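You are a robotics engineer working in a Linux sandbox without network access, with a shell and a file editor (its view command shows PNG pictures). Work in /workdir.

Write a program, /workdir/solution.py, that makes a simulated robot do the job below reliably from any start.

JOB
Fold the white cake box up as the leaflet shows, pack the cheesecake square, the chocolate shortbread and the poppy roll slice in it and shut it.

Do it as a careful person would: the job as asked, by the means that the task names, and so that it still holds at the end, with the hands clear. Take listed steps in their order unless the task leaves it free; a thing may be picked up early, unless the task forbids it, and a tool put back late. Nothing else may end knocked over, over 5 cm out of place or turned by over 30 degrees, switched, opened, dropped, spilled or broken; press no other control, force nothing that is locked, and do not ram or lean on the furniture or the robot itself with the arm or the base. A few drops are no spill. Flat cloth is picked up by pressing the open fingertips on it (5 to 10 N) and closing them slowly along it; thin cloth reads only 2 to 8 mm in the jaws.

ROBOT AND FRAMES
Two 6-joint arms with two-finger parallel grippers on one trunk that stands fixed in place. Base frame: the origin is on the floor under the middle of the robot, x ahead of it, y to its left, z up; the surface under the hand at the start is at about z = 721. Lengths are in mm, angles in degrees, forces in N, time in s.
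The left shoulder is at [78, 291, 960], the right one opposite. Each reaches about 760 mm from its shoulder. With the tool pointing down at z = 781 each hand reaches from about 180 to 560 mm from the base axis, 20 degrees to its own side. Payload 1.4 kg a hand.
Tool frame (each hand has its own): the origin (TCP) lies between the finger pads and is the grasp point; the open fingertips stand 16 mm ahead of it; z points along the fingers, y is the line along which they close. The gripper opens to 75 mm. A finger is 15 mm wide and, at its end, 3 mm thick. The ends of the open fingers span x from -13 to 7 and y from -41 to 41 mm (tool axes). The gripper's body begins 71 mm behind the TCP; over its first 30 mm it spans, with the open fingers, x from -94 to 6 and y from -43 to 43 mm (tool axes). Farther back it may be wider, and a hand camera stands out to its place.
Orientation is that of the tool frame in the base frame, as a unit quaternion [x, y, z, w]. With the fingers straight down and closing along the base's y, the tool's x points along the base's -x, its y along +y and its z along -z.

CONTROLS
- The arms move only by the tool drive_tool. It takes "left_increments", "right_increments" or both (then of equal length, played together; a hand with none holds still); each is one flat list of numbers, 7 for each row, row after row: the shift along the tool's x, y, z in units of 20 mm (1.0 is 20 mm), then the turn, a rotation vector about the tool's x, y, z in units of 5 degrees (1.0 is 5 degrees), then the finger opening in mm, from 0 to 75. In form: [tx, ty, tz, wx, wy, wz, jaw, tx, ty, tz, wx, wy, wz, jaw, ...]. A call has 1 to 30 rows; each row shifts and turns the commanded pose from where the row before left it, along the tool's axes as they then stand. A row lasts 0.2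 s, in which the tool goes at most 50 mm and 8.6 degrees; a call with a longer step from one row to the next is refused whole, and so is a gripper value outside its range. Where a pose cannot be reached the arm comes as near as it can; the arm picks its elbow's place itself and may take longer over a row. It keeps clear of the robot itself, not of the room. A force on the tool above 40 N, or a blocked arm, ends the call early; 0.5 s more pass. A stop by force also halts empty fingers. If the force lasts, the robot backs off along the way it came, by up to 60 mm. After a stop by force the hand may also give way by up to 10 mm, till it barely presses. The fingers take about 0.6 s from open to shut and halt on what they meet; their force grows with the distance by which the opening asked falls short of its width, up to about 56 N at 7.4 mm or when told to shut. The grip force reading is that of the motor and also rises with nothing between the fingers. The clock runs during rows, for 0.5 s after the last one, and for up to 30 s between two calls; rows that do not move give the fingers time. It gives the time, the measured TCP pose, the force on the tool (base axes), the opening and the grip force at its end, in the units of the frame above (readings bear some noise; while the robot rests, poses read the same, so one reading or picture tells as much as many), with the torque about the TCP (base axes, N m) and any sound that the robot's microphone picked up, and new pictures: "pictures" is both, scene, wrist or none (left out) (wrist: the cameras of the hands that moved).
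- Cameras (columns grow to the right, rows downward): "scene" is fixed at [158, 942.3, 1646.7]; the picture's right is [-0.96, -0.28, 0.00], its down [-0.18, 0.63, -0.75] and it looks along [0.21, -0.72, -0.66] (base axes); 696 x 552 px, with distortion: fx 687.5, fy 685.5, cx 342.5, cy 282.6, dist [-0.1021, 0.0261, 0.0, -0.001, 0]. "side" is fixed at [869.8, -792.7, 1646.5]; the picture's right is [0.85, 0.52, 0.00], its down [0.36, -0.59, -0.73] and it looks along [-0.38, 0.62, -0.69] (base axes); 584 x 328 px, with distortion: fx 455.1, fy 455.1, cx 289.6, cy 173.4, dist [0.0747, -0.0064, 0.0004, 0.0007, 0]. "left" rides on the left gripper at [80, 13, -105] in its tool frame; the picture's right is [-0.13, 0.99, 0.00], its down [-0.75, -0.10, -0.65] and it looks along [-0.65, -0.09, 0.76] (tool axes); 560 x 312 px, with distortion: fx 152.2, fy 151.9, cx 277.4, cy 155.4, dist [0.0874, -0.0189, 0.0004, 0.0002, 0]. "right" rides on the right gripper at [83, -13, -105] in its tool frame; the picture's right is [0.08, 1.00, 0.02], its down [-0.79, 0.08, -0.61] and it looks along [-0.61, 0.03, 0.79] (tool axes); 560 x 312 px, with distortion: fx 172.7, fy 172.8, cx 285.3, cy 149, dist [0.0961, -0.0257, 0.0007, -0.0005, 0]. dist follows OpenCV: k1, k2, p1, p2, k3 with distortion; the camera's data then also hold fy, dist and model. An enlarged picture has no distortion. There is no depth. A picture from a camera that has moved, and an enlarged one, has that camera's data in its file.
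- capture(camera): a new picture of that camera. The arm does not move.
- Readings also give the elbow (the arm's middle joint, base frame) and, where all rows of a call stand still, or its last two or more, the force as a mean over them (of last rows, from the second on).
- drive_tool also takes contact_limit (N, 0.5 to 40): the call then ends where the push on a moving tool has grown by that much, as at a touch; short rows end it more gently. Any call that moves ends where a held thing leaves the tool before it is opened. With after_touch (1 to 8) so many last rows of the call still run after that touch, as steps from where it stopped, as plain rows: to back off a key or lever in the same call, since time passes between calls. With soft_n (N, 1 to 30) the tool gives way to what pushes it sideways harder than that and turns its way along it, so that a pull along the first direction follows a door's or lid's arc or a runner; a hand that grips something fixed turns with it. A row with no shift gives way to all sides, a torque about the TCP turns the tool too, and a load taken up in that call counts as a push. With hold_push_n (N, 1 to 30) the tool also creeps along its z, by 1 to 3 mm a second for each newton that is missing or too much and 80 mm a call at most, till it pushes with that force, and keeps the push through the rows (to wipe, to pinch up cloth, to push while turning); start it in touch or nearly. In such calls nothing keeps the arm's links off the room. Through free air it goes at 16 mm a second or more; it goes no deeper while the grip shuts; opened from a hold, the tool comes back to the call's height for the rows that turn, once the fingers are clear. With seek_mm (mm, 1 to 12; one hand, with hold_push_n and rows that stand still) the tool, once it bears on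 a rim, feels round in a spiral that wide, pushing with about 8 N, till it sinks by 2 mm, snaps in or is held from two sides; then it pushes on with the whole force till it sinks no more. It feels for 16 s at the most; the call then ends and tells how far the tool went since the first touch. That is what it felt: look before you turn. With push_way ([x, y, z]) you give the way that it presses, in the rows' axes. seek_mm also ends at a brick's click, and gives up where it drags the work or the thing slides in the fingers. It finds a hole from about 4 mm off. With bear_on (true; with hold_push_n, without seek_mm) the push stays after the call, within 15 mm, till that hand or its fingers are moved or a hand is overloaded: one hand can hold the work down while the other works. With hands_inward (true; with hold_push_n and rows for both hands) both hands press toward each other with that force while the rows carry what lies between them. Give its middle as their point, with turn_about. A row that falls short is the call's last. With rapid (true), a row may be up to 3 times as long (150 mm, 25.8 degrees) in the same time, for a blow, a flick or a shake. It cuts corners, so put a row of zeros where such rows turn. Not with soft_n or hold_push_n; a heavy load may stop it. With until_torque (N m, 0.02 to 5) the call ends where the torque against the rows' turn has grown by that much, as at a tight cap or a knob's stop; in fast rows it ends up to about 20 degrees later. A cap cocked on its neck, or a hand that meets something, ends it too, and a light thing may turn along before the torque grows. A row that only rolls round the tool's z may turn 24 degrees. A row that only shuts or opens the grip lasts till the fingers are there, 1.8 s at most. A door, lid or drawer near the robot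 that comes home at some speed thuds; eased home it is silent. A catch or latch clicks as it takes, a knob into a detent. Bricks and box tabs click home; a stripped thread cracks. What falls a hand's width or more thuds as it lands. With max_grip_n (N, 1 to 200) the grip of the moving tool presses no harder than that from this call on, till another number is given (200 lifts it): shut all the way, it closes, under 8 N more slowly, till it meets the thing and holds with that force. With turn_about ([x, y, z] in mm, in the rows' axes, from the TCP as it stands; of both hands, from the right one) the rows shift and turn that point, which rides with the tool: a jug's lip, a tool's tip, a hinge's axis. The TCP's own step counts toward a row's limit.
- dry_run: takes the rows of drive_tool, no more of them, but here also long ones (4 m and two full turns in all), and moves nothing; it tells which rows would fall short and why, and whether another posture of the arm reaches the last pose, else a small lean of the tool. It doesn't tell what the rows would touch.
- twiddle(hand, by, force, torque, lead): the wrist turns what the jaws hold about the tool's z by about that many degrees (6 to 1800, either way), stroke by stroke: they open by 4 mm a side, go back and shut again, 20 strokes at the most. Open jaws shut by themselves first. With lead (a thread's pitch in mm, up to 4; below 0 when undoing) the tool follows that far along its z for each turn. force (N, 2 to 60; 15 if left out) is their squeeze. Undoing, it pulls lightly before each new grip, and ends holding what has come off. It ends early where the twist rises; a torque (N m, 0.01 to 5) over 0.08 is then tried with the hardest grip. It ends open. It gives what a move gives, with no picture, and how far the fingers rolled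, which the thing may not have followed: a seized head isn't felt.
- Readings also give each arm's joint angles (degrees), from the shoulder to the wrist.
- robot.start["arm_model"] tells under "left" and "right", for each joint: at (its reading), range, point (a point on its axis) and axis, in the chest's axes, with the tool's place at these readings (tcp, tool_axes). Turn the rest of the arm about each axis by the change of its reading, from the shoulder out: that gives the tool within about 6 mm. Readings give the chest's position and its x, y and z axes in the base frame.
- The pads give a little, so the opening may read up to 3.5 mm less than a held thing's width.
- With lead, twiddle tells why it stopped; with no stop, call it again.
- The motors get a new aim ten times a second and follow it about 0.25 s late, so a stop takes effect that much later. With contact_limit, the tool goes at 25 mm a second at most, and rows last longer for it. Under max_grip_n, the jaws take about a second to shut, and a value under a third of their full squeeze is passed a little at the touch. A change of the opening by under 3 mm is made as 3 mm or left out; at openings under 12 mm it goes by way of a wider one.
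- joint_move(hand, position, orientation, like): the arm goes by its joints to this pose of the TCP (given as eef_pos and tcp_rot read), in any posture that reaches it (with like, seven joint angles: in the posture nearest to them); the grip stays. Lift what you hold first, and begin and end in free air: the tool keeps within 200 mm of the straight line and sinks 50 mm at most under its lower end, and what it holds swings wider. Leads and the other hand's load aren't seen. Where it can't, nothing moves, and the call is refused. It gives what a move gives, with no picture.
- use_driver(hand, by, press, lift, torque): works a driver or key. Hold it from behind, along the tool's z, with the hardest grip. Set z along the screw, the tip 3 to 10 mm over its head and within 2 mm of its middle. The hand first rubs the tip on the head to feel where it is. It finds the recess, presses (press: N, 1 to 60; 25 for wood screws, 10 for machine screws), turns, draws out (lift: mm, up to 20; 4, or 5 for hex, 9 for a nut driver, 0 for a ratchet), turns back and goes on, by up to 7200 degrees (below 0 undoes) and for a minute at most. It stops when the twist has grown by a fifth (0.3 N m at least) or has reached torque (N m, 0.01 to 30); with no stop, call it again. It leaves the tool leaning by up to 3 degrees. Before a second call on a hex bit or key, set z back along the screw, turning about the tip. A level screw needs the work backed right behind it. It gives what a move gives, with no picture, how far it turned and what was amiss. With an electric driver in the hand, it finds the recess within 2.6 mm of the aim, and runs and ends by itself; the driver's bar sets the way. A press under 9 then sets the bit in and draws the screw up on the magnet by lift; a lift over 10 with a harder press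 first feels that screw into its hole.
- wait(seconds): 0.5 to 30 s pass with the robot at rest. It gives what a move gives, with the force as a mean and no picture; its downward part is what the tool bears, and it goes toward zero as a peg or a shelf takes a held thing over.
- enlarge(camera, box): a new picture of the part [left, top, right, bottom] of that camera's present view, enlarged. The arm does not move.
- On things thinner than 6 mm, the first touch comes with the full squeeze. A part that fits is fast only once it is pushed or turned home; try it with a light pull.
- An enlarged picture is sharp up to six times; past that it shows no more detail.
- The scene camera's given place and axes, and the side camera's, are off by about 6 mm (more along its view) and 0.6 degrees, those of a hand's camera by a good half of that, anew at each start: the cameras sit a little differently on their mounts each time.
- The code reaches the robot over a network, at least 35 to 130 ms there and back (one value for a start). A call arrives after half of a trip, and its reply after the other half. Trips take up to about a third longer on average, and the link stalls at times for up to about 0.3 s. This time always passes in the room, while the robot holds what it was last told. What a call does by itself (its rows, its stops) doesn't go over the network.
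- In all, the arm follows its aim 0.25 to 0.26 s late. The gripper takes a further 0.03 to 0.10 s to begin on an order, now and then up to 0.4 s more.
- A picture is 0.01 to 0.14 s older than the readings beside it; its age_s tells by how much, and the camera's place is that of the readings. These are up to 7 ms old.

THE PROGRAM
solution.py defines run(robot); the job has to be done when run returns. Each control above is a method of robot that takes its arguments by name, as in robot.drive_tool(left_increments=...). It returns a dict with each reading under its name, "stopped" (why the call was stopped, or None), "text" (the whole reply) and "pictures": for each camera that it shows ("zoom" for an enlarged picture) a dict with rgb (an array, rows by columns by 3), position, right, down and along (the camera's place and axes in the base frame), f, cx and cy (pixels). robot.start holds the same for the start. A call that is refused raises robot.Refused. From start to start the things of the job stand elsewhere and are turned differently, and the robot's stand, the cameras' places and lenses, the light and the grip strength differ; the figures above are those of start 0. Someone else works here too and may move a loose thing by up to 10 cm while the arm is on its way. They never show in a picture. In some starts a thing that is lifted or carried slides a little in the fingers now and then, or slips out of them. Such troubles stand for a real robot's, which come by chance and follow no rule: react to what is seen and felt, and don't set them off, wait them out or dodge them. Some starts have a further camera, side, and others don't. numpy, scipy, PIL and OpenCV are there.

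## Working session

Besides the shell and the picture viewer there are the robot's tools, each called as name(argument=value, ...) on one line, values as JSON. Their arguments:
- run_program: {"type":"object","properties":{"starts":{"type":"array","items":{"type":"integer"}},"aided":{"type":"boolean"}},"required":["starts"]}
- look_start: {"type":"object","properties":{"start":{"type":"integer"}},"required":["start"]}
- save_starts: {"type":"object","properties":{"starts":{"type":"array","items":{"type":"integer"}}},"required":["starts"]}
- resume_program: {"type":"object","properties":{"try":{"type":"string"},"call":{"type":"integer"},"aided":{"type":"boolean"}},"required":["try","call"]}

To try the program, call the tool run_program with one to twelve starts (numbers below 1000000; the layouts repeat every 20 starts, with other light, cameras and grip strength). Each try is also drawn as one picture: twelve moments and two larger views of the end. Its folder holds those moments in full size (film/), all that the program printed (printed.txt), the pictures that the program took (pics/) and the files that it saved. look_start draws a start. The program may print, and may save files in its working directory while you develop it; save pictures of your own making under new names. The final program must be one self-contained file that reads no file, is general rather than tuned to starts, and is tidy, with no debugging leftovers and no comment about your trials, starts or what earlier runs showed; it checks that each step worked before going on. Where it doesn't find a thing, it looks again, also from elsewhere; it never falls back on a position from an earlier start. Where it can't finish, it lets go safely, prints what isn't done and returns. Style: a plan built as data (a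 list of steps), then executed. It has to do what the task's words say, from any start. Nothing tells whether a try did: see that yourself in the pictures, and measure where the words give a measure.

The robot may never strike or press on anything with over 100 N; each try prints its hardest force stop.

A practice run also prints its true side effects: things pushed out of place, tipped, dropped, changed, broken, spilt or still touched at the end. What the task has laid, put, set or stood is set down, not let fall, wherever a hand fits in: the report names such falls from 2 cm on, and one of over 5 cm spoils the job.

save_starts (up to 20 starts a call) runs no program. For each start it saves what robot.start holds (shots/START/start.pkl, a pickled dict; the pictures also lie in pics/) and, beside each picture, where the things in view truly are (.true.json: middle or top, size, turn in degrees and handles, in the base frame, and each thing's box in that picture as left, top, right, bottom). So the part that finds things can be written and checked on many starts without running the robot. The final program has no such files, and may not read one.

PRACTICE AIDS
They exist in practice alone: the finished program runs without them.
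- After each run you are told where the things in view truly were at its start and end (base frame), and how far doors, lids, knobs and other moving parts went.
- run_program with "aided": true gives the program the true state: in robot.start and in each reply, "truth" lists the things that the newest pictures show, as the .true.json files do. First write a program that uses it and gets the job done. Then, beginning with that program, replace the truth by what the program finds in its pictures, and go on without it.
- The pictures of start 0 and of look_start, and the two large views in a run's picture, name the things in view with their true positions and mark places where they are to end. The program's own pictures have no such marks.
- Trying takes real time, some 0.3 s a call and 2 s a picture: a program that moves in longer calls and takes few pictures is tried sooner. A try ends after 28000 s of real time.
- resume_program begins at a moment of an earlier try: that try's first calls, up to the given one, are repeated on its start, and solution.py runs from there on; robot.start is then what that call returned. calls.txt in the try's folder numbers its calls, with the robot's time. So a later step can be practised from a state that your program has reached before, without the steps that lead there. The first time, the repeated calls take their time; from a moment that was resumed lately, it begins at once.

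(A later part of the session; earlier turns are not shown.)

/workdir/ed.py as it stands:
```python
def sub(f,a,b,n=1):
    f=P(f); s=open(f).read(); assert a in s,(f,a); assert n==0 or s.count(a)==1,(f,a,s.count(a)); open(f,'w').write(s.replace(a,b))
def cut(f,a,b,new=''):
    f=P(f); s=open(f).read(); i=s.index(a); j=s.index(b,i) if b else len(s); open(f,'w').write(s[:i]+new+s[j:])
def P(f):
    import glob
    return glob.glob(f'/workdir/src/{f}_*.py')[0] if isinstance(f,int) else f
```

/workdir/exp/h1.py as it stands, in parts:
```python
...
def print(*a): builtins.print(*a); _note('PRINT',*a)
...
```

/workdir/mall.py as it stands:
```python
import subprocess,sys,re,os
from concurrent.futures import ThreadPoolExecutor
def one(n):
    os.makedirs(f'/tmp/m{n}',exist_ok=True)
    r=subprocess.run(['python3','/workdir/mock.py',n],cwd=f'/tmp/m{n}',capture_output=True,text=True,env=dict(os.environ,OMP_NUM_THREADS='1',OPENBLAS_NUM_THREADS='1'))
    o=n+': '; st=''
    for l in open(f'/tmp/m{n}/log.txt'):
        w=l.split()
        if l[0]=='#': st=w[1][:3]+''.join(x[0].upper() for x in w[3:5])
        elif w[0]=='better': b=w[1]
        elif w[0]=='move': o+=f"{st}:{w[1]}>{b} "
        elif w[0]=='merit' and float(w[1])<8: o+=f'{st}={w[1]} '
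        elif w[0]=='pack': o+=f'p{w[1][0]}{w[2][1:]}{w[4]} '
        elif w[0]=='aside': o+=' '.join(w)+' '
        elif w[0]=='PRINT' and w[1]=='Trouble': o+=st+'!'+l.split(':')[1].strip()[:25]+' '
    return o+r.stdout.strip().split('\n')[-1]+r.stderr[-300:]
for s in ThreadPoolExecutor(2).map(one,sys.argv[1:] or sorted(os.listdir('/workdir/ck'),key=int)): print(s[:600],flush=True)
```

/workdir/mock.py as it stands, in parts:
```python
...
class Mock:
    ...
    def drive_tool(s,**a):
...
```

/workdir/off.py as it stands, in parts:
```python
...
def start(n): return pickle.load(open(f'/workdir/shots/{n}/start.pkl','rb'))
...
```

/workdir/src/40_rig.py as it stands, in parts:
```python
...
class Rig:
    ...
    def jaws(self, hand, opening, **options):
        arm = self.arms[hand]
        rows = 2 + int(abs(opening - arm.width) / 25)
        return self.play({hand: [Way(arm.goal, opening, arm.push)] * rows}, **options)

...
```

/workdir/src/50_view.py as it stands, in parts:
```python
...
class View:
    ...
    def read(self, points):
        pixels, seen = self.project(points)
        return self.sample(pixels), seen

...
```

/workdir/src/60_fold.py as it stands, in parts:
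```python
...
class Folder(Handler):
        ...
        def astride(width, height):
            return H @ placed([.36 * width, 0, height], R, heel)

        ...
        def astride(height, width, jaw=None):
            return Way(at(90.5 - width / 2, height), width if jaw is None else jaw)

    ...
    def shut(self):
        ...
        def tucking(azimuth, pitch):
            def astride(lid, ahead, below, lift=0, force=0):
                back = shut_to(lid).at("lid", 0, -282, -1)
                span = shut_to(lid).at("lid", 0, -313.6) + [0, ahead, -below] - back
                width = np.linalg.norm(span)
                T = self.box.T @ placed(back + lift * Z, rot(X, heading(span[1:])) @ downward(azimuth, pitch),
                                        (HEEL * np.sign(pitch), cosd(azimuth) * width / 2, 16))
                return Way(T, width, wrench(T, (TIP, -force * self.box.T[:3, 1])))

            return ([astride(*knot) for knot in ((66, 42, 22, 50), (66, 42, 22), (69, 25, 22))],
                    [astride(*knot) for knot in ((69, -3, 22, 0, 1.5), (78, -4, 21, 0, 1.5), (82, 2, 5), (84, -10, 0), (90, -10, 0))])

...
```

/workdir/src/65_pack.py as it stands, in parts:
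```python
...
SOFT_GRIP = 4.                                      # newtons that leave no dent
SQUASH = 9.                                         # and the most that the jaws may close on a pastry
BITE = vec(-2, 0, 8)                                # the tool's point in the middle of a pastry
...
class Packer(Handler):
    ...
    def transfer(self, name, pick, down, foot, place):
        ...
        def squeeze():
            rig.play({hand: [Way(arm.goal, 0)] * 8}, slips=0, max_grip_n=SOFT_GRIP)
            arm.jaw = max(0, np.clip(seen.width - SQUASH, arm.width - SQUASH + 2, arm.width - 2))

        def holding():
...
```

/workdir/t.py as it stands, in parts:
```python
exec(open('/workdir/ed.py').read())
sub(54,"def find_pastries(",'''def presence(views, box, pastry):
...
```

```bash
cd /workdir; sed -n '/#771/,$p' runs/081_start225/log.txt | cut -c1-170; cat > solution.py <<'E'
def run(robot):
    for k in range(3):
        r=robot.drive_tool(left_increments=[0,0,0,0,0,0,43.2]*5); print(r['left_width'],r['left_grasp_force'],r['stopped'])
    r=robot.drive_tool(left_increments=[0,0,0,0,0,0,70]*5)
E
```

```text
    #771 l[2 62 123] e[2 1 -4] w22.0 lid=66 fl=69 popp[-2,32,12]  
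    #772 r[6 -141 92] e[0 1 -2] w0.0 g45 bw=86 lid=67  
  look#775 box[385,41,721]y-2t0 beF=90 beN=90 bw=86 lid=67 fl=69 popp[-2,32,12] |wN-13 fl+11
#775 shut the lid cpu5
merit 8.3
chosen [('right', (180, -30)), ('left', (180, -30)), ('left', (180, 0))]
    #776 l[5 146 71] e[-1 -2 -1] w0.0 g45 beN=89 bw=84 lid=59  
    #777 r[6 -357 87] e[1 0 -0] w0.0 g45  
  look#780 beN=89 bw=84 lid=59 |[-1.4  3.6  0.5]lid+7 wN-13 fl+11
    #781 l[4 97 22] e[-1 0 -2] w0.0 g45  
    #782 r[5 -65 202] e[-0 -2 -1] w0.0 g45  
    #783 r[3 -28 78] e[-2 -0 -3] w0.0 g46 bw=86 lid=76  
    #784 l[0 74 153] e[0 -0 -2] w0.0 g45 beN=90 lid=77  
    #785 l[-0 67 97] e[-0 -2 -1] w56.2 bw=87  
    #786 r[5 -96 40] e[-1 -2 -2] w0.0 g45 bw=89 lid=69 chee[37,-35,13]  
    #787 l[-0 56 94] e[-0 2 -3] w29.4 bw=88 lid=73 fl=104  
    #788 l[-0 61 75] e[-0 -0 0] w29.4 bw=87 lid=81 fl=106  
    #789 l[2 63 73] e[1 -3 1] w32.7 box[385,42,721]y-2t0 lid=83 fl=93 chee[37,-36,13] choc[-23,-36,11] popp[-2,31,12]  
    #790 l[1 64 69] e[1 4 0] w21.5 box[385,41,721]y-2t0 lid=86 fl=92 chee[37,-35,13] choc[-23,-35,11] popp[-2,32,12]  
    #791 l[-2 62 48] e[-2 0 -4] w21.5 bw=88 lid=93 fl=87  
    #793 l[-2 62 48] e[-2 0 -5] w21.5  
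    #794 l[0 62 121] e[0 0 -6] w21.5  
    #795 r[6 -140 93] e[1 2 -2] w0.0 g45  
  look#798 beN=90 bw=88 lid=93 fl=87 chee[37,-35,13] |wN-13
PRINT The box is folded, packed and shut.
    #799 l[-137 294 187] e[2 -1 -2] w21.5  
    #800 r[-107 -383 188] e[0 1 -1] w0.0 g45  
END 800 box[385,41,721]y-2t0 sF=91 sN=90 feF=90 feN=90 beF=90 beN=90 fw=90 wt=91 iw=88 bw=88 lid=93 wF=97 wN=98 fl=87 chee[37,-35,13] choc[-23,-35,11] popp[-2,32,12]  t12
```

resume_program(try="080_start213", call=691, aided=true)

```text
start 213: the program ran to its end; ended at 1036 s after 4 calls; force stops 0; side effects: the hand isn't clear of cb poppy; picture: runs/083_start213/film.png
truly, at the start (base frame, mm): white cake box middle [345.0, 120.0, 721.0], turned 155.0 degrees; cheesecake square middle [375.0, -227.0, 733.0], turned -51.0 degrees; white cake box inside top [344.0, 119.0, 722.0], turned 155.0 degrees; chocolate shortbread middle [541.0, -11.0, 733.0], turned -112.0 degrees; poppy roll slice middle [590.0, 154.0, 731.0], turned -14.0 degrees; white cake box left lid wing middle [340.0, -134.0, 721.0], turned to 0.0 degrees (shut 90.0, open 0.0); white cake box left back ear middle [397.0, -32.0, 721.0], turned to 0.0 degrees (shut 90.0, open 0.0); white cake box lid middle [248.0, -87.0, 721.0], turned to 0.0 degrees (shut 90.0, open 0.0); white cake box lid flap middle [203.0, -184.0, 721.0], turned to 0.0 degrees (shut 90.0, open 0.0); white cake box back wall middle [296.0, 15.0, 721.0], turned to -0.0 degrees (shut 90.0, open 0.0); white cake box right side middle [244.0, 167.0, 721.0], turned to 0.0 degrees (shut 90.0, open 0.0); leaflet middle [636.0, -242.0, 853.0], turned -104.0 degrees; white cake box right front ear middle [293.0, 273.0, 721.0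], turned to -0.0 degrees (shut 90.0, open 0.0); white cake box front wall middle [394.0, 224.0, 721.0], turned to -0.0 degrees (shut 90.0, open 0.0); white cake box right lid wing middle [153.0, -46.0, 721.0], turned to 0.0 degrees (shut 90.0, open 0.0); white cake box right back ear middle [195.0, 63.0, 721.0], turned to 0.0 degrees (shut 90.0, open 0.0)
truly, at the end (base frame, mm): white cake box middle [377.0, 351.0, 721.0], turned 173.0 degrees; cheesecake square middle [408.0, 313.0, 735.0], turned -7.0 degrees; white cake box inside top [377.0, 350.0, 722.0], turned 173.0 degrees; chocolate shortbread middle [341.0, 321.0, 733.0], turned -97.0 degrees; poppy roll slice middle [607.0, 211.0, 731.0], turned -14.0 degrees; leaflet middle [754.0, 203.0, 853.0], turned 76.0 degrees; white cake box left back ear middle [425.0, 259.0, 747.0], turned to 92.5 degrees (shut 90.0, open 0.0); white cake box left side middle [463.0, 341.0, 748.0], turned to 90.3 degrees (shut 90.0, open 0.0); white cake box left lid wing middle [428.0, 112.0, 742.0], turned to 97.2 degrees (shut 90.0, open 0.0); white cake box back wall middle [363.0, 236.0, 722.0], turned to 0.0 degrees (shut 90.0, open 0.0); fork middle [115.0, -506.0, 767.0], turned -14.0 degrees; white cake box lid middle [349.0, 125.0, 722.0], turned to -0.0 degrees (shut 90.0, open 0.0); white cake box left front ear middle [444.0, 431.0, 747.0], turned to 89.6 degrees (shut 90.0, open 0.0); white cake box right back ear middle [309.0, 273.0, 747.0], turned to 92.6 degrees (shut 90.0, open 0.0); white cake box inner wall middle [388.0, 435.0, 748.0], turned to 90.8 degrees (shut 90.0, open 0.0); white cake box wall top middle [388.0, 438.0, 774.0], turned to 88.4 degrees (shut 90.0, open 0.0)
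truly, parts that move: white cake box left lid wing turns from 90 (shut) to 0 (open) degrees: 0 at the start, 0 to 165.9 on the way, 97.2 at the end; white cake box left back ear turns from 90 (shut) to 0 (open) degrees: 0 at the start, -27.5 to 159.4 on the way, 92.5 at the end; white cake box lid turns from 90 (shut) to 0 (open) degrees: 0 at the start, -2.9 to 11.7 on the way, -0 at the end; white cake box lid flap turns from 90 (shut) to 0 (open) degrees: 0 at the start, 0 to 117.5 on the way, 65.5 at the end; white cake box back wall turns from 90 (shut) to 0 (open) degrees: -0 at the start, -15.4 to 3 on the way, 0 at the end; white cake box right side turns from 90 (shut) to 0 (open) degrees: 0 at the start, 0 to 151.1 on the way, 90.4 at the end; white cake box right front ear turns from 90 (shut) to 0 (open) degrees: -0 at the start, -24.4 to 159.2 on the way, 89.6 at the end; white cake box front wall turns from 90 (shut) to 0 (open) degrees: -0 at the start, -0 to 90.5 on the way, 89.5 at the end
41.6 8.3 stopped in row 5 (left hand): the held thing left the tool; the commanded pose is now the measured one
41.6 8.3 None
41.6 8.2 None
```

```bash
cd /workdir; cat > exp/fall.py <<'E'
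import numpy as np
from scipy.spatial.transform import Rotation
def run(robot):
    R=Rotation.from_quat(robot.start['left_tcp_rot']).as_matrix()
    def go(dz,jaw,n,**k):
        r=robot.drive_tool(left_increments=[*map(float,R.T@[0,0,dz/n/20]),0,0,0,jaw]*n,**k)
        p=[(t['centre'],t['tilt']) for t in r.get('truth') or [] if 'poppy' in t['name']]
        print(dz,jaw,'->',r['left_width'],r['left_grasp_force'],r['left_eef_pos'][2],p,(r['stopped'] or '')[:50])
    exec(SEQ)
E
(cat exp/fall.py; echo 'SEQ="go(0,46.5,3); go(0,46.5,3); go(30,46.5,3); go(30,46.5,3); go(25,46.5,3); go(0,75,4,max_grip_n=200); go(0,75,4)"') > solution.py
```

```text
(no output)
```

resume_program(try="080_start213", call=691, aided=true)

```text
start 213: the program ran to its end; ended at 1038 s after 7 calls; force stops 0; side effects: cb poppy was dropped, not set down; picture: runs/084_start213/film.png
truly, at the start (base frame, mm): white cake box middle [345.0, 120.0, 721.0], turned 155.0 degrees; cheesecake square middle [375.0, -227.0, 733.0], turned -51.0 degrees; white cake box inside top [344.0, 119.0, 722.0], turned 155.0 degrees; chocolate shortbread middle [541.0, -11.0, 733.0], turned -112.0 degrees; poppy roll slice middle [590.0, 154.0, 731.0], turned -14.0 degrees; white cake box left lid wing middle [340.0, -134.0, 721.0], turned to 0.0 degrees (shut 90.0, open 0.0); white cake box left back ear middle [397.0, -32.0, 721.0], turned to 0.0 degrees (shut 90.0, open 0.0); white cake box lid middle [248.0, -87.0, 721.0], turned to 0.0 degrees (shut 90.0, open 0.0); white cake box lid flap middle [203.0, -184.0, 721.0], turned to 0.0 degrees (shut 90.0, open 0.0); white cake box back wall middle [296.0, 15.0, 721.0], turned to -0.0 degrees (shut 90.0, open 0.0);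 white cake box right side middle [244.0, 167.0, 721.0], turned to 0.0 degrees (shut 90.0, open 0.0); leaflet middle [636.0, -242.0, 853.0], turned -104.0 degrees; white cake box right front ear middle [293.0, 273.0, 721.0], turned to -0.0 degrees (shut 90.0, open 0.0); white cake box front wall middle [394.0, 224.0, 721.0], turned to -0.0 degrees (shut 90.0, open 0.0); white cake box right lid wing middle [153.0, -46.0, 721.0], turned to 0.0 degrees (shut 90.0, open 0.0); white cake box right back ear middle [195.0, 63.0, 721.0], turned to 0.0 degrees (shut 90.0, open 0.0)
truly, at the end (base frame, mm): white cake box middle [377.0, 351.0, 721.0], turned 173.0 degrees; cheesecake square middle [408.0, 313.0, 735.0], turned -7.0 degrees; white cake box inside top [377.0, 350.0, 722.0], turned 173.0 degrees; chocolate shortbread middle [341.0, 321.0, 733.0], turned -97.0 degrees; poppy roll slice middle [601.0, 213.0, 731.0], turned -15.0 degrees; leaflet middle [754.0, 203.0, 853.0], turned 76.0 degrees; white cake box left back ear middle [425.0, 259.0, 747.0], turned to 92.5 degrees (shut 90.0, open 0.0); white cake box left side middle [463.0, 341.0, 748.0], turned to 90.3 degrees (shut 90.0, open 0.0); white cake box left lid wing middle [428.0, 112.0, 742.0], turned to 97.2 degrees (shut 90.0, open 0.0); white cake box back wall middle [363.0, 236.0, 722.0], turned to 0.0 degrees (shut 90.0, open 0.0); fork middle [115.0, -506.0, 767.0], turned -14.0 degrees; white cake box lid middle [349.0, 125.0, 722.0], turned to -0.0 degrees (shut 90.0, open 0.0); white cake box right back ear middle [309.0, 273.0, 747.0], turned to 92.6 degrees (shut 90.0, open 0.0); white cake box wall top middle [388.0, 438.0, 774.0], turned to 88.4 degrees (shut 90.0, open 0.0); white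 cake box inner wall middle [388.0, 435.0, 748.0], turned to 90.8 degrees (shut 90.0, open 0.0); white cake box front wall middle [389.0, 440.0, 748.0], turned to 89.5 degrees (shut 90.0, open 0.0)
truly, parts that move: white cake box left lid wing turns from 90 (shut) to 0 (open) degrees: 0 at the start, 0 to 97.2 on the way, 97.2 at the end; white cake box left back ear turns from 90 (shut) to 0 (open) degrees: 0 at the start, 0 to 92.5 on the way, 92.5 at the end; white cake box lid turns from 90 (shut) to 0 (open) degrees: 0 at the start, 0 to 0 on the way, -0 at the end; white cake box lid flap turns from 90 (shut) to 0 (open) degrees: 0 at the start, 0 to 0 on the way, 0 at the end; white cake box back wall turns from 90 (shut) to 0 (open) degrees: -0 at the start, -0 to -0 on the way, 0 at the end; white cake box right side turns from 90 (shut) to 0 (open) degrees: 0 at the start, 0 to 0 on the way, 0 at the end; white cake box right front ear turns from 90 (shut) to 0 (open) degrees: -0 at the start, -0 to -0 on the way, -0 at the end; white cake box front wall turns from 90 (shut) to 0 (open) degrees: -0 at the start, -0 to 89.5 on the way, 89.5 at the end
0 46.5 -> 45.2 4.9 747.6 [([607.0, 211.0, 731.0], 0)] stopped in row 3 (left hand): the held thing left 
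0 46.5 -> 45.2 5.4 748.0 [([607.0, 211.0, 731.0], 0)] 
30 46.5 -> 45.2 5.1 764.3 [([601.0, 212.0, 746.0], 1)] 
30 46.5 -> 45.2 5.6 791.8 [([600.0, 212.0, 774.0], 1)] 
25 46.5 -> 45.2 5.7 816.8 [([601.0, 212.0, 799.0], 1)] 
0 75 -> 74.9 0.0 818.3 [([601.0, 213.0, 731.0], 0)] 
0 75 -> 74.9 0.1 818.3 [([601.0, 213.0, 731.0], 0)]
```

```bash
cd /workdir; (cat exp/fall.py; echo 'SEQ="go(95,43.2,8); go(0,43.2,3); go(-85,43.2,8); go(0,75,4,max_grip_n=200); go(60,75,4)"') > solution.py; grep -h -B2 -A2 'held thing' runs/0{59,60,63,64,67,69,71,72}*/log.txt | grep -v '^PRINT\|^--\|look' | grep -A1 ' che\[\| cho\[\| pop\[' | grep -B1 'held thing' | cut -c1-75 | head -70
```

```text
    #668 r[231 -379 6] e[0 1 0] w47.2 g1 cho[2 -1 -3]t0  
    #669 r[229 -379 56] e[262 -344 -38] w25.4  {'stopped': 'stopped in row 
--
    #663 l[209 -173 6] e[-0 -0 -1] w47.7 g11 cho[4 -4 -2]t0  
    #664 l[207 -172 86] e[243 -137 -7] w20.4  {'stopped': 'stopped in row 7
--
    #678 r[194 -184 3] e[-2 -1 -3] w51.5 g11 pop[3 1 1]t0  
    #679 r[187 -182 83] e[187 -215 -12] w45.4 g5 pop[2 3 -10]t1  {'stopped'
--
    #651 l[157 50 4] e[-1 0 -2] w46.4 g2 cho[8 -4 -2]t0  
    #652 l[75 17 89] e[109 52 -5] w38.0  {'stopped': 'stopped in row 12 (le
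--
    #686 l[163 -41 6] e[2 -0 1] w48.8 g3 cho[-0 -2 -2]t0  
    #687 l[103 -35 87] e[137 -0 -7] w41.8  {'stopped': 'stopped in row 10 (
--
    #355 r[152 -199 5] e[-0 -0 -0] w48.1 g5 che[1 4 -3]t0  
    #356 r[151 -199 65] e[-37 142 -28] w42.4 box[395,120,722]y-9t0  {'stopp
--
    #739 l[116 -370 3] e[-2 -0 -4] w48.7 g2 pop[5 -4 1]t2  
    #740 l[103 -340 85] e[103 -368 -11] w41.8  {'stopped': 'stopped in row 
```

resume_program(try="080_start213", call=691, aided=true)

```text
start 213: the program ran to its end; ended at 1037 s after 5 calls; force stops 0; side effects: none; picture: runs/085_start213/film.png
truly, at the start (base frame, mm): white cake box middle [345.0, 120.0, 721.0], turned 155.0 degrees; cheesecake square middle [375.0, -227.0, 733.0], turned -51.0 degrees; white cake box inside top [344.0, 119.0, 722.0], turned 155.0 degrees; chocolate shortbread middle [541.0, -11.0, 733.0], turned -112.0 degrees; poppy roll slice middle [590.0, 154.0, 731.0], turned -14.0 degrees; white cake box left lid wing middle [340.0, -134.0, 721.0], turned to 0.0 degrees (shut 90.0, open 0.0); white cake box left back ear middle [397.0, -32.0, 721.0], turned to 0.0 degrees (shut 90.0, open 0.0); white cake box lid middle [248.0, -87.0, 721.0], turned to 0.0 degrees (shut 90.0, open 0.0); white cake box lid flap middle [203.0, -184.0, 721.0], turned to 0.0 degrees (shut 90.0, open 0.0); white cake box back wall middle [296.0, 15.0, 721.0], turned to -0.0 degrees (shut 90.0, open 0.0); white cake box right side middle [244.0, 167.0, 721.0], turned to 0.0 degrees (shut 90.0, open 0.0); leaflet middle [636.0, -242.0, 853.0], turned -104.0 degrees; white cake box right front ear middle [293.0, 273.0, 721.0], turned to -0.0 degrees (shut 90.0, open 0.0); white cake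 box front wall middle [394.0, 224.0, 721.0], turned to -0.0 degrees (shut 90.0, open 0.0); white cake box right lid wing middle [153.0, -46.0, 721.0], turned to 0.0 degrees (shut 90.0, open 0.0); white cake box right back ear middle [195.0, 63.0, 721.0], turned to 0.0 degrees (shut 90.0, open 0.0)
truly, at the end (base frame, mm): white cake box middle [377.0, 351.0, 721.0], turned 173.0 degrees; cheesecake square middle [408.0, 313.0, 735.0], turned -7.0 degrees; white cake box inside top [377.0, 350.0, 722.0], turned 173.0 degrees; chocolate shortbread middle [341.0, 321.0, 733.0], turned -97.0 degrees; poppy roll slice middle [604.0, 211.0, 731.0], turned -15.0 degrees; leaflet middle [754.0, 203.0, 853.0], turned 76.0 degrees; white cake box left back ear middle [425.0, 259.0, 747.0], turned to 92.5 degrees (shut 90.0, open 0.0); white cake box left side middle [463.0, 341.0, 748.0], turned to 90.3 degrees (shut 90.0, open 0.0); white cake box left lid wing middle [428.0, 112.0, 742.0], turned to 97.2 degrees (shut 90.0, open 0.0); white cake box back wall middle [363.0, 236.0, 722.0], turned to 0.0 degrees (shut 90.0, open 0.0); fork middle [115.0, -506.0, 767.0], turned -14.0 degrees; white cake box lid middle [349.0, 125.0, 722.0], turned to -0.0 degrees (shut 90.0, open 0.0); white cake box right back ear middle [309.0, 273.0, 747.0], turned to 92.6 degrees (shut 90.0, open 0.0); white cake box wall top middle [388.0, 438.0, 774.0], turned to 88.4 degrees (shut 90.0, open 0.0); white cake box inner wall middle [388.0, 435.0, 748.0], turned to 90.8 degrees (shut 90.0, open 0.0); white cake box front wall middle [389.0, 440.0, 748.0], turned to 89.5 degrees (shut 90.0, open 0.0)
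truly, parts that move: white cake box left lid wing turns from 90 (shut) to 0 (open) degrees: 0 at the start, 0 to 97.2 on the way, 97.2 at the end; white cake box left back ear turns from 90 (shut) to 0 (open) degrees: 0 at the start, 0 to 92.5 on the way, 92.5 at the end; white cake box lid turns from 90 (shut) to 0 (open) degrees: 0 at the start, 0 to 0 on the way, -0 at the end; white cake box lid flap turns from 90 (shut) to 0 (open) degrees: 0 at the start, 0 to 0 on the way, 0 at the end; white cake box back wall turns from 90 (shut) to 0 (open) degrees: -0 at the start, -0 to -0 on the way, 0 at the end; white cake box right side turns from 90 (shut) to 0 (open) degrees: 0 at the start, 0 to 0 on the way, 0 at the end; white cake box right front ear turns from 90 (shut) to 0 (open) degrees: -0 at the start, -0 to -0 on the way, -0 at the end; white cake box front wall turns from 90 (shut) to 0 (open) degrees: -0 at the start, -0 to 89.5 on the way, 89.5 at the end
95 43.2 -> 45.2 5.6 819.5 [([598.0, 213.0, 801.0], 2)] 
0 43.2 -> 45.2 5.5 819.4 [([598.0, 213.0, 801.0], 2)] 
-85 43.2 -> 45.2 5.7 756.2 [([604.0, 211.0, 740.0], 0)] 
0 75 -> 74.9 0.1 755.5 [([604.0, 211.0, 731.0], 0)] 
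60 75 -> 74.9 0.0 797.6 [([604.0, 211.0, 731.0], 0)]
```

```bash
cd /workdir; grep -H 'Trouble.*pack' runs/07[45]*/printed.txt | cut -c6-130; sed -i 's/def go(dz,jaw,n,\*\*k):/def go(dz,jaw,n,dx=0,dy=0,**k):/; s#R.T@\[0,0,dz/n/20\]#R.T@[dx,dy,dz]/n/20#' exp/fall.py; (cat exp/fall.py; echo 'SEQ="go(58,46.5,3); go(50,46.5,3,-15,10); go(0,46.5,14,-200,130); go(0,46.5,3); go(0,46.5,14,200,-130); go(0,75,4,max_grip_n=200); go(0,75,4)"') > solution.py
```

```text
(no output)
```

resume_program(try="080_start213", call=691, aided=true)

```text
start 213: the program ran to its end; ended at 1043 s after 7 calls; force stops 0; side effects: cb poppy was dropped, not set down; picture: runs/086_start213/film.png
truly, at the start (base frame, mm): white cake box middle [345.0, 120.0, 721.0], turned 155.0 degrees; cheesecake square middle [375.0, -227.0, 733.0], turned -51.0 degrees; white cake box inside top [344.0, 119.0, 722.0], turned 155.0 degrees; chocolate shortbread middle [541.0, -11.0, 733.0], turned -112.0 degrees; poppy roll slice middle [590.0, 154.0, 731.0], turned -14.0 degrees; white cake box left lid wing middle [340.0, -134.0, 721.0], turned to 0.0 degrees (shut 90.0, open 0.0); white cake box left back ear middle [397.0, -32.0, 721.0], turned to 0.0 degrees (shut 90.0, open 0.0); white cake box lid middle [248.0, -87.0, 721.0], turned to 0.0 degrees (shut 90.0, open 0.0); white cake box lid flap middle [203.0, -184.0, 721.0], turned to 0.0 degrees (shut 90.0, open 0.0); white cake box back wall middle [296.0, 15.0, 721.0], turned to -0.0 degrees (shut 90.0, open 0.0); white cake box right side middle [244.0, 167.0, 721.0], turned to 0.0 degrees (shut 90.0, open 0.0); leaflet middle [636.0, -242.0, 853.0], turned -104.0 degrees; white cake box right front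 ear middle [293.0, 273.0, 721.0], turned to -0.0 degrees (shut 90.0, open 0.0); white cake box front wall middle [394.0, 224.0, 721.0], turned to -0.0 degrees (shut 90.0, open 0.0); white cake box right lid wing middle [153.0, -46.0, 721.0], turned to 0.0 degrees (shut 90.0, open 0.0); white cake box right back ear middle [195.0, 63.0, 721.0], turned to 0.0 degrees (shut 90.0, open 0.0)
truly, at the end (base frame, mm): white cake box middle [377.0, 351.0, 721.0], turned 173.0 degrees; cheesecake square middle [408.0, 313.0, 735.0], turned -7.0 degrees; white cake box inside top [377.0, 350.0, 722.0], turned 173.0 degrees; chocolate shortbread middle [341.0, 321.0, 733.0], turned -97.0 degrees; poppy roll slice middle [583.0, 224.0, 731.0], turned -16.0 degrees; white cake box left back ear middle [425.0, 259.0, 747.0], turned to 92.5 degrees (shut 90.0, open 0.0); white cake box left side middle [463.0, 341.0, 748.0], turned to 90.3 degrees (shut 90.0, open 0.0); leaflet middle [754.0, 203.0, 853.0], turned 76.0 degrees; white cake box left lid wing middle [428.0, 112.0, 742.0], turned to 97.2 degrees (shut 90.0, open 0.0); white cake box back wall middle [363.0, 236.0, 722.0], turned to 0.0 degrees (shut 90.0, open 0.0); fork middle [115.0, -506.0, 767.0], turned -14.0 degrees; white cake box lid middle [349.0, 125.0, 722.0], turned to -0.0 degrees (shut 90.0, open 0.0); white cake box right back ear middle [309.0, 273.0, 747.0], turned to 92.6 degrees (shut 90.0, open 0.0); white cake box wall top middle [388.0, 438.0, 774.0], turned to 88.4 degrees (shut 90.0, open 0.0); white cake box inner wall middle [388.0, 435.0, 748.0], turned to 90.8 degrees (shut 90.0, open 0.0); white cake box front wall middle [389.0, 440.0, 748.0], turned to 89.5 degrees (shut 90.0, open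 0.0)
truly, parts that move: white cake box left lid wing turns from 90 (shut) to 0 (open) degrees: 0 at the start, 0 to 97.2 on the way, 97.2 at the end; white cake box left back ear turns from 90 (shut) to 0 (open) degrees: 0 at the start, 0 to 92.5 on the way, 92.5 at the end; white cake box lid turns from 90 (shut) to 0 (open) degrees: 0 at the start, 0 to 0 on the way, -0 at the end; white cake box lid flap turns from 90 (shut) to 0 (open) degrees: 0 at the start, 0 to 0 on the way, 0 at the end; white cake box back wall turns from 90 (shut) to 0 (open) degrees: -0 at the start, -0 to -0 on the way, 0 at the end; white cake box right side turns from 90 (shut) to 0 (open) degrees: 0 at the start, 0 to 90.4 on the way, 90.4 at the end; white cake box right front ear turns from 90 (shut) to 0 (open) degrees: -0 at the start, -0 to -0 on the way, -0 at the end; white cake box front wall turns from 90 (shut) to 0 (open) degrees: -0 at the start, -0 to 89.5 on the way, 89.5 at the end
58 46.5 -> 45.2 5.0 781.4 [([596.0, 213.0, 764.0], 3)] stopped in row 3 (left hand): the held thing left 
50 46.5 -> 45.2 4.9 826.4 [([585.0, 218.0, 808.0], 3)] 
0 46.5 -> 45.2 5.7 840.0 [([384.0, 349.0, 822.0], 3)] 
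0 46.5 -> 45.2 5.6 840.4 [([384.0, 349.0, 823.0], 3)] 
0 46.5 -> 45.2 5.4 835.4 [([584.0, 224.0, 818.0], 2)] 
0 75 -> 74.9 0.1 835.9 [([583.0, 224.0, 731.0], 0)] 
0 75 -> 74.9 0.0 835.9 [([583.0, 224.0, 731.0], 0)]
```

```bash
cd /workdir; for f in runs/0{60,63,64,67,69,71,72}*/log.txt; do n=$(grep -c '^#.*shut the lid' $f); echo -n "$n "; done; echo; grep -n 'def inward\|inward' src/60_fold.py | cut -c1-150; git -C /workdir status >/dev/null 2>&1; diff -q old/src_080 src
```

```text
1 0 1 1 1 1 1 1 0 1 1 1 1 1 1 1 1 1 2 1 1 0 1 1 1 0 1 0 1 1 1 1 1 1 1 0 1 1 1 1 0 1 3 1 1 1 3 1 0 0 1 0 1 1 0 1 1 1 1 1 
65:        outer, inner, inward = finger(75), finger(-75), -H[:3, 0]
71:            rig.move(hand, T, step=3, push=wrench(T, (outer, inward - Z)))
364:        fore, (against,), (straddle, inward) = block.hand, blocking(*block.detail), tucking(*tuck.detail)
373:        for way in inward:
Files old/src_080/58_hands.py and src/58_hands.py differ
Files old/src_080/60_fold.py and src/60_fold.py differ
Files old/src_080/70_plan.py and src/70_plan.py differ
```

```bash
cd /workdir && cat > e.py <<'E'
exec(open('/workdir/ed.py').read())
sub(60,'''[astride(*knot) for knot in ((69, -3, 22, 0, 1.5), (78, -4, 21, 0, 1.5), (82, 2, 5), (84, -10, 0), (90, -10, 0))])''',
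'''[astride(*knot) for knot in ((69, -3, 22, 0, 1.5), (78, -4, 21, 0, 1.5), (82, 3, 5), (84, 5, -5),
                                                 (86, -10, -2), (90, -10, 0))])''')
sub(65,"SQUASH = 9.  ","SQUASH = 7.  ")
sub(65,'''            arm.jaw = max(0, np.clip(seen.width - SQUASH, arm.width - SQUASH + 2, arm.width - 2))
''','''            rig.jaws(hand, max(0, np.clip(seen.width - SQUASH, arm.width - SQUASH + 2, arm.width - 1)))
''')
E
python3 e.py && ./mk 'calls=1500,trace=["lid"]' 080_start225 730
```

```text
(no output)
```

resume_program(try="080_start225", call=730, aided=true)

```text
start 225: the program ran to its end; ended at 1232 s after 61 calls; force stops 1, the hardest at 41 N; side effects: none; picture: runs/087_start225/film.png
truly, at the start (base frame, mm): white cake box middle [418.0, -66.0, 721.0], turned 171.0 degrees; cheesecake square middle [598.0, 92.0, 734.0], turned -85.0 degrees; white cake box inside top [418.0, -68.0, 722.0], turned 171.0 degrees; chocolate shortbread middle [497.0, 198.0, 730.0], turned 73.0 degrees; poppy roll slice middle [683.0, -8.0, 733.0], turned -28.0 degrees; white cake box right side middle [308.0, -49.0, 721.0], turned to 0.0 degrees (shut 90.0, open 0.0); white cake box right back ear middle [290.0, -162.0, 721.0], turned to 0.0 degrees (shut 90.0, open 0.0); white cake box right front ear middle [326.0, 66.0, 721.0], turned to -0.0 degrees (shut 90.0, open 0.0); white cake box back wall middle [400.0, -181.0, 721.0], turned to -0.0 degrees (shut 90.0, open 0.0); white cake box inner wall middle [445.0, 104.0, 721.0], turned to -0.0 degrees (shut 90.0, open 0.0); white cake box wall top middle [441.0, 76.0, 721.0], turned to -0.0 degrees (shut 90.0, open 0.0); white cake box front wall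 middle [437.0, 48.0, 721.0], turned to -0.0 degrees (shut 90.0, open 0.0); white cake box right lid wing middle [280.0, -279.0, 721.0], turned to 0.0 degrees (shut 90.0, open 0.0); white cake box lid middle [382.0, -291.0, 721.0], turned to -0.0 degrees (shut 90.0, open 0.0); white cake box left side middle [529.0, -84.0, 721.0], turned to -0.0 degrees (shut 90.0, open 0.0); white cake box left back ear middle [511.0, -198.0, 721.0], turned to 0.0 degrees (shut 90.0, open 0.0)
truly, at the end (base frame, mm): white cake box middle [371.0, 62.0, 721.0], turned -177.0 degrees; cheesecake square middle [409.0, 29.0, 734.0], turned -87.0 degrees; white cake box inside top [371.0, 61.0, 722.0], turned -177.0 degrees; chocolate shortbread middle [350.0, 26.0, 732.0], turned 92.0 degrees; poppy roll slice middle [368.0, 92.0, 733.0], turned 51.0 degrees; white cake box wall top middle [366.0, 150.0, 773.0], turned to 90.9 degrees (shut 90.0, open 0.0); white cake box right front ear middle [309.0, 146.0, 747.0], turned to 89.6 degrees (shut 90.0, open 0.0); white cake box front wall middle [366.0, 152.0, 747.0], turned to 89.5 degrees (shut 90.0, open 0.0); white cake box inner wall middle [366.0, 147.0, 747.0], turned to 88.3 degrees (shut 90.0, open 0.0); white cake box lid flap middle [366.0, 143.0, 749.0], turned to 87.1 degrees (shut 90.0, open 0.0); white cake box left front ear middle [422.0, 153.0, 746.0], turned to 89.6 degrees (shut 90.0, open 0.0); white cake box right lid wing middle [291.0, 56.0, 752.0], turned to 98.3 degrees (shut 90.0, open 0.0); white cake box right side middle [285.0, 58.0, 747.0], turned to 89.8 degrees (shut 90.0, open 0.0); leaflet middle [562.0, 373.0, 853.0], turned 130.0 degrees; white cake box lid middle [371.0, 57.0, 772.0], turned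 to 92.7 degrees (shut 90.0, open 0.0); white cake box right back ear middle [317.0, -28.0, 747.0], turned to 90.0 degrees (shut 90.0, open 0.0)
truly, parts that move: white cake box right side turns from 90 (shut) to 0 (open) degrees: 0 at the start, 0 to 151.6 on the way, 89.8 at the end; white cake box right back ear turns from 90 (shut) to 0 (open) degrees: 0 at the start, -25.7 to 160 on the way, 90 at the end; white cake box right front ear turns from 90 (shut) to 0 (open) degrees: -0 at the start, -25.2 to 159.3 on the way, 89.6 at the end; white cake box back wall turns from 90 (shut) to 0 (open) degrees: -0 at the start, -7.5 to 90.5 on the way, 87.8 at the end; white cake box inner wall turns from 90 (shut) to 0 (open) degrees: -0 at the start, -0 to 108.4 on the way, 88.3 at the end; white cake box wall top turns from 90 (shut) to 0 (open) degrees: -0 at the start, -0 to 102.1 on the way, 90.9 at the end; white cake box front wall turns from 90 (shut) to 0 (open) degrees: -0 at the start, -0 to 90.5 on the way, 89.5 at the end; white cake box right lid wing turns from 90 (shut) to 0 (open) degrees: 0 at the start, 0 to 167.6 on the way, 98.3 at the end
The box is folded, packed and shut.
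```

```bash
cd /workdir && grep -c '^#.*shut the lid' runs/087_start225/log.txt; tail -19 runs/087_start225/log.txt | head -13 | cut -c1-130; rm -rf old/src_088; cp -r src old/src_088; ./mk 'calls=1500,trace=["shut"]' && python3 mall.py 2 4 13 | cut -c1-250
```

```text
1
    #772 l[4 95 22] e[-1 -1 -1] w0.0 g45 lid=13  
    #773 r[6 -25 81] e[0 2 -0] w0.0 g45 bw=90 lid=69  
    #774 l[-4 73 156] e[2 -1 -0] w0.0 g45  
    #775 l[-4 68 99] e[2 -1 0] w55.7  
    #776 r[3 -93 40] e[-2 1 -2] w0.0 g45 lid=68  
    #777 l[-4 57 95] e[1 2 -4] w29.4 bw=87 lid=74 fl=110  
    #778 l[-5 62 76] e[1 -0 -0] w29.4 beN=91 lid=81 fl=108  
    #779 l[-5 65 74] e[1 -1 1] w35.3 lid=83 fl=93  
    #780 l[-5 65 74] e[1 -3 1] w38.4 lid=85 fl=92  
    #781 l[-5 61 67] e[1 0 1] w21.3 beF=91 beN=90 bw=88 lid=87 fl=91  
    #782 l[-8 61 51] e[-2 -0 -3] w21.3 lid=93 fl=87  
    #784 l[-8 61 51] e[-2 -0 -3] w21.3 beF=90  
    #785 l[-6 61 123] e[-0 -0 -6] w21.3  
2: priNS:3.0>12.0 priNS:7.7>12.0 turNB:7.6>11.9 raiBW:3.0>7.0 raiBW:7.0>11.3 priNW:4.0>12.0 priFO:5.8>12.0 pl20,20 pl36,8 pl4,4 shuLC:3.0>9.0 calls 417 sim 851 cpu 25
4: aside poppy roll slice right [ 500. -480. 727.] turFF:6.3>12.0 priNW:3.2>11.1 pl42,36 pr24,24 pr28,28 calls 396 sim 833 cpu 13
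13: turFB:3.8>12.0 raiBW:7.0>10.8 priFW:5.5>11.2 priNW:3.0>12.0 priNW:3.0>12.0 priFO:5.5>12.0 pr16,16 pacCS:6.2>11.9 pr36,8 pl40,40 calls 422 sim 885 cpu 20
```

run_program(starts=[213,222,233,236,240,242,244,247,250,251,254,258], aided=true)

```text
start 213: the program ran to its end; ended at 1242 s after 797 calls; force stops 0; side effects: none; picture: runs/088_start213/film.png
truly, at the start (base frame, mm): white cake box middle [345.0, 120.0, 721.0], turned 155.0 degrees; cheesecake square middle [375.0, -227.0, 733.0], turned -51.0 degrees; white cake box inside top [344.0, 119.0, 722.0], turned 155.0 degrees; chocolate shortbread middle [541.0, -11.0, 733.0], turned -112.0 degrees; poppy roll slice middle [590.0, 154.0, 731.0], turned -14.0 degrees; white cake box left lid wing middle [340.0, -134.0, 721.0], turned to 0.0 degrees (shut 90.0, open 0.0); white cake box left back ear middle [397.0, -32.0, 721.0], turned to 0.0 degrees (shut 90.0, open 0.0); white cake box lid middle [248.0, -87.0, 721.0], turned to 0.0 degrees (shut 90.0, open 0.0); white cake box lid flap middle [203.0, -184.0, 721.0], turned to 0.0 degrees (shut 90.0, open 0.0); white cake box back wall middle [296.0, 15.0, 721.0], turned to -0.0 degrees (shut 90.0, open 0.0); white cake box right side middle [244.0, 167.0, 721.0], turned to 0.0 degrees (shut 90.0, open 0.0); leaflet middle [636.0, -242.0, 853.0], turned -104.0 degrees; white cake box right front ear middle [293.0, 273.0, 721.0], turned to -0.0 degrees (shut 90.0, open 0.0); white cake box front wall middle [394.0, 224.0, 721.0], turned to -0.0 degrees (shut 90.0, open 0.0); white cake box right lid wing middle [153.0, -46.0, 721.0], turned to 0.0 degrees (shut 90.0, open 0.0); white cake box right back ear middle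 [195.0, 63.0, 721.0], turned to 0.0 degrees (shut 90.0, open 0.0)
truly, at the end (base frame, mm): white cake box middle [368.0, 198.0, 721.0], turned 175.0 degrees; cheesecake square middle [402.0, 161.0, 735.0], turned -5.0 degrees; white cake box inside top [368.0, 197.0, 722.0], turned 175.0 degrees; chocolate shortbread middle [328.0, 168.0, 733.0], turned -94.0 degrees; poppy roll slice middle [368.0, 228.0, 733.0], turned -75.0 degrees; white cake box right front ear middle [319.0, 290.0, 747.0], turned to 89.6 degrees (shut 90.0, open 0.0); white cake box wall top middle [375.0, 286.0, 774.0], turned to 88.7 degrees (shut 90.0, open 0.0); white cake box lid flap middle [374.0, 279.0, 751.0], turned to 87.5 degrees (shut 90.0, open 0.0); white cake box front wall middle [375.0, 288.0, 748.0], turned to 89.5 degrees (shut 90.0, open 0.0); white cake box inner wall middle [375.0, 283.0, 748.0], turned to 90.5 degrees (shut 90.0, open 0.0); white cake box right lid wing middle [289.0, 203.0, 753.0], turned to 98.8 degrees (shut 90.0, open 0.0); white cake box right side middle [282.0, 205.0, 748.0], turned to 90.7 degrees (shut 90.0, open 0.0); white cake box lid middle [367.0, 193.0, 773.0], turned to 92.4 degrees (shut 90.0, open 0.0); white cake box left front ear middle [431.0, 281.0, 747.0], turned to 89.6 degrees (shut 90.0, open 0.0); fork middle [115.0, -506.0, 767.0], turned -14.0 degrees; white cake box right back ear middle [303.0, 116.0, 747.0], turned to 89.7 degrees (shut 90.0, open 0.0)
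truly, parts that move: white cake box left lid wing turns from 90 (shut) to 0 (open) degrees: 0 at the start, 0 to 165.3 on the way, 97.1 at the end; white cake box left back ear turns from 90 (shut) to 0 (open) degrees: 0 at the start, -27.1 to 159.3 on the way, 89.6 at the end; white cake box lid turns from 90 (shut) to 0 (open) degrees: 0 at the start, -1.7 to 92.4 on the way, 92.4 at the end; white cake box lid flap turns from 90 (shut) to 0 (open) degrees: 0 at the start, 0 to 121.3 on the way, 87.5 at the end; white cake box back wall turns from 90 (shut) to 0 (open) degrees: -0 at the start, -3.2 to 90.5 on the way, 87.7 at the end; white cake box right side turns from 90 (shut) to 0 (open) degrees: 0 at the start, 0 to 150.2 on the way, 90.7 at the end; white cake box right front ear turns from 90 (shut) to 0 (open) degrees: -0 at the start, -21.8 to 159 on the way, 89.6 at the end; white cake box front wall turns from 90 (shut) to 0 (open) degrees: -0 at the start, -0 to 90.5 on the way, 89.5 at the end
The box is folded, packed and shut.

start 222: the program did not end by itself; ended at 1001 s after 641 calls; force stops 0; side effects: none; picture: runs/088_start222/film.png
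truly, at the start (base frame, mm): white cake box middle [308.0, 171.0, 714.0], turned -174.0 degrees; cheesecake square middle [480.0, 250.0, 727.0], turned 11.0 degrees; white cake box inside top [308.0, 169.0, 715.0], turned -174.0 degrees; chocolate shortbread middle [465.0, 411.0, 722.0], turned 90.0 degrees; poppy roll slice middle [507.0, 70.0, 725.0], turned -1.0 degrees; white cake box back wall middle [319.0, 55.0, 714.0], turned to -0.0 degrees (shut 90.0, open 0.0); white cake box right back ear middle [208.0, 45.0, 714.0], turned to 0.0 degrees (shut 90.0, open 0.0); white cake box lid middle [330.0, -56.0, 714.0], turned to 0.0 degrees (shut 90.0, open 0.0); white cake box right lid wing middle [228.0, -70.0, 714.0], turned to 0.0 degrees (shut 90.0, open 0.0); white cake box left back ear middle [430.0, 67.0, 714.0], turned to 0.0 degrees (shut 90.0, open 0.0); white cake box left lid wing middle [434.0, -50.0, 714.0], turned to 0.0 degrees (shut 90.0, open 0.0); white cake box right side middle [196.0, 160.0, 714.0], turned to 0.0 degrees (shut 90.0, open 0.0); white cake box lid flap middle [341.0, -163.0, 714.0], turned to 0.0 degrees (shut 90.0, open 0.0); white cake box inner wall middle [291.0, 342.0, 714.0], turned to -0.0 degrees (shut 90.0, open 0.0); white cake box wall top middle [294.0, 314.0, 714.0], turned to -0.0 degrees (shut 90.0, open 0.0); white cake box front wall middle [297.0, 286.0, 714.0], turned to -0.0 degrees (shut 90.0, open 0.0)
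truly, at the end (base frame, mm): white cake box middle [327.0, 310.0, 714.0], turned -173.0 degrees; cheesecake square middle [363.0, 282.0, 727.0], turned 8.0 degrees; white cake box inside top [327.0, 309.0, 715.0], turned -173.0 degrees; chocolate shortbread middle [465.0, 411.0, 722.0], turned 90.0 degrees; poppy roll slice middle [507.0, 70.0, 725.0], turned -1.0 degrees; white cake box left back ear middle [395.0, 232.0, 739.0], turned to 92.7 degrees (shut 90.0, open 0.0); white cake box left side middle [412.0, 321.0, 740.0], turned to 90.7 degrees (shut 90.0, open 0.0); white cake box right back ear middle [280.0, 218.0, 739.0], turned to 93.1 degrees (shut 90.0, open 0.0); white cake box wall top middle [316.0, 397.0, 766.0], turned to 89.0 degrees (shut 90.0, open 0.0); white cake box back wall middle [342.0, 196.0, 714.0], turned to -0.0 degrees (shut 90.0, open 0.0); white cake box right side middle [242.0, 300.0, 740.0], turned to 90.0 degrees (shut 90.0, open 0.0); white cake box inner wall middle [317.0, 395.0, 740.0], turned to 90.2 degrees (shut 90.0, open 0.0); white cake box front wall middle [316.0, 400.0, 740.0], turned to 89.5 degrees (shut 90.0, open 0.0); fork middle [351.0, -408.0, 759.0], turned 13.0 degrees; white cake box left lid wing middle [435.0, 92.0, 740.0], turned to 96.9 degrees (shut 90.0, open 0.0); white cake box lid middle [356.0, 85.0, 719.0], turned to 3.6 degrees (shut 90.0, open 0.0)
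truly, parts that move: white cake box back wall turns from 90 (shut) to 0 (open) degrees: -0 at the start, -20.9 to 90 on the way, -0 at the end; white cake box right back ear turns from 90 (shut) to 0 (open) degrees: 0 at the start, -25.8 to 160.1 on the way, 93.1 at the end; white cake box lid turns from 90 (shut) to 0 (open) degrees: 0 at the start, -3 to 18.4 on the way, 3.6 at the end; white cake box right lid wing turns from 90 (shut) to 0 (open) degrees: 0 at the start, 0 to 166.7 on the way, 97.9 at the end; white cake box left back ear turns from 90 (shut) to 0 (open) degrees: 0 at the start, -25.4 to 159.4 on the way, 92.7 at the end; white cake box left lid wing turns from 90 (shut) to 0 (open) degrees: 0 at the start, 0 to 165.5 on the way, 96.9 at the end; white cake box right side turns from 90 (shut) to 0 (open) degrees: 0 at the start, 0 to 151.6 on the way, 90 at the end; white cake box lid flap turns from 90 (shut) to 0 (open) degrees: 0 at the start, 0 to 121.2 on the way, 67 at the end

start 233: the program ran to its end; ended at 1238 s after 793 calls; force stops 0; side effects: none; picture: runs/088_start233/film.png
truly, at the start (base frame, mm): white cake box middle [345.0, 120.0, 721.0], turned 155.0 degrees; cheesecake square middle [375.0, -227.0, 733.0], turned -51.0 degrees; white cake box inside top [344.0, 119.0, 722.0], turned 155.0 degrees; chocolate shortbread middle [541.0, -11.0, 733.0], turned -112.0 degrees; poppy roll slice middle [590.0, 154.0, 731.0], turned -14.0 degrees; white cake box front wall middle [394.0, 224.0, 721.0], turned to -0.0 degrees (shut 90.0, open 0.0); white cake box wall top middle [406.0, 250.0, 721.0], turned to -0.0 degrees (shut 90.0, open 0.0); white cake box right front ear middle [293.0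, 273.0, 721.0], turned to -0.0 degrees (shut 90.0, open 0.0); white cake box inner wall middle [418.0, 275.0, 721.0], turned to -0.0 degrees (shut 90.0, open 0.0); white cake box right side middle [244.0, 167.0, 721.0], turned to 0.0 degrees (shut 90.0, open 0.0); white cake box left lid wing middle [340.0, -134.0, 721.0], turned to 0.0 degrees (shut 90.0, open 0.0); white cake box lid middle [248.0, -87.0, 721.0], turned to 0.0 degrees (shut 90.0, open 0.0); white cake box left front ear middle [496.0, 178.0, 721.0], turned to -0.0 degrees (shut 90.0, open 0.0); white cake box left side middle [446.0, 72.0, 721.0], turned to -0.0 degrees (shut 90.0, open 0.0); white cake box lid flap middle [203.0, -184.0, 721.0], turned to 0.0 degrees (shut 90.0, open 0.0); white cake box left back ear middle [397.0, -32.0, 721.0], turned to 0.0 degrees (shut 90.0, open 0.0)
truly, at the end (base frame, mm): white cake box middle [353.0, 175.0, 721.0], turned -178.0 degrees; cheesecake square middle [391.0, 139.0, 735.0], turned 1.0 degrees; white cake box inside top [353.0, 174.0, 722.0], turned -178.0 degrees; chocolate shortbread middle [317.0, 135.0, 733.0], turned -87.0 degrees; poppy roll slice middle [352.0, 204.0, 733.0], turned -61.0 degrees; white cake box wall top middle [351.0, 263.0, 774.0], turned to 87.7 degrees (shut 90.0, open 0.0); white cake box front wall middle [350.0, 265.0, 748.0], turned to 89.5 degrees (shut 90.0, open 0.0); white cake box lid flap middle [351.0, 256.0, 750.0], turned to 87.2 degrees (shut 90.0, open 0.0); white cake box inner wall middle [351.0, 260.0, 748.0], turned to 91.5 degrees (shut 90.0, open 0.0); white cake box right lid wing middle [274.0, 171.0, 752.0], turned to 98.8 degrees (shut 90.0, open 0.0); white cake box right side middle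 [267.0, 173.0, 748.0], turned to 90.2 degrees (shut 90.0, open 0.0); white cake box left front ear middle [407.0, 264.0, 747.0], turned to 89.6 degrees (shut 90.0, open 0.0); white cake box lid middle [353.0, 169.0, 773.0], turned to 92.7 degrees (shut 90.0, open 0.0); fork middle [115.0, -506.0, 767.0], turned -14.0 degrees; white cake box left lid wing middle [433.0, 175.0, 752.0], turned to 96.9 degrees (shut 90.0, open 0.0); white cake box left side middle [439.0, 177.0, 748.0], turned to 90.0 degrees (shut 90.0, open 0.0)
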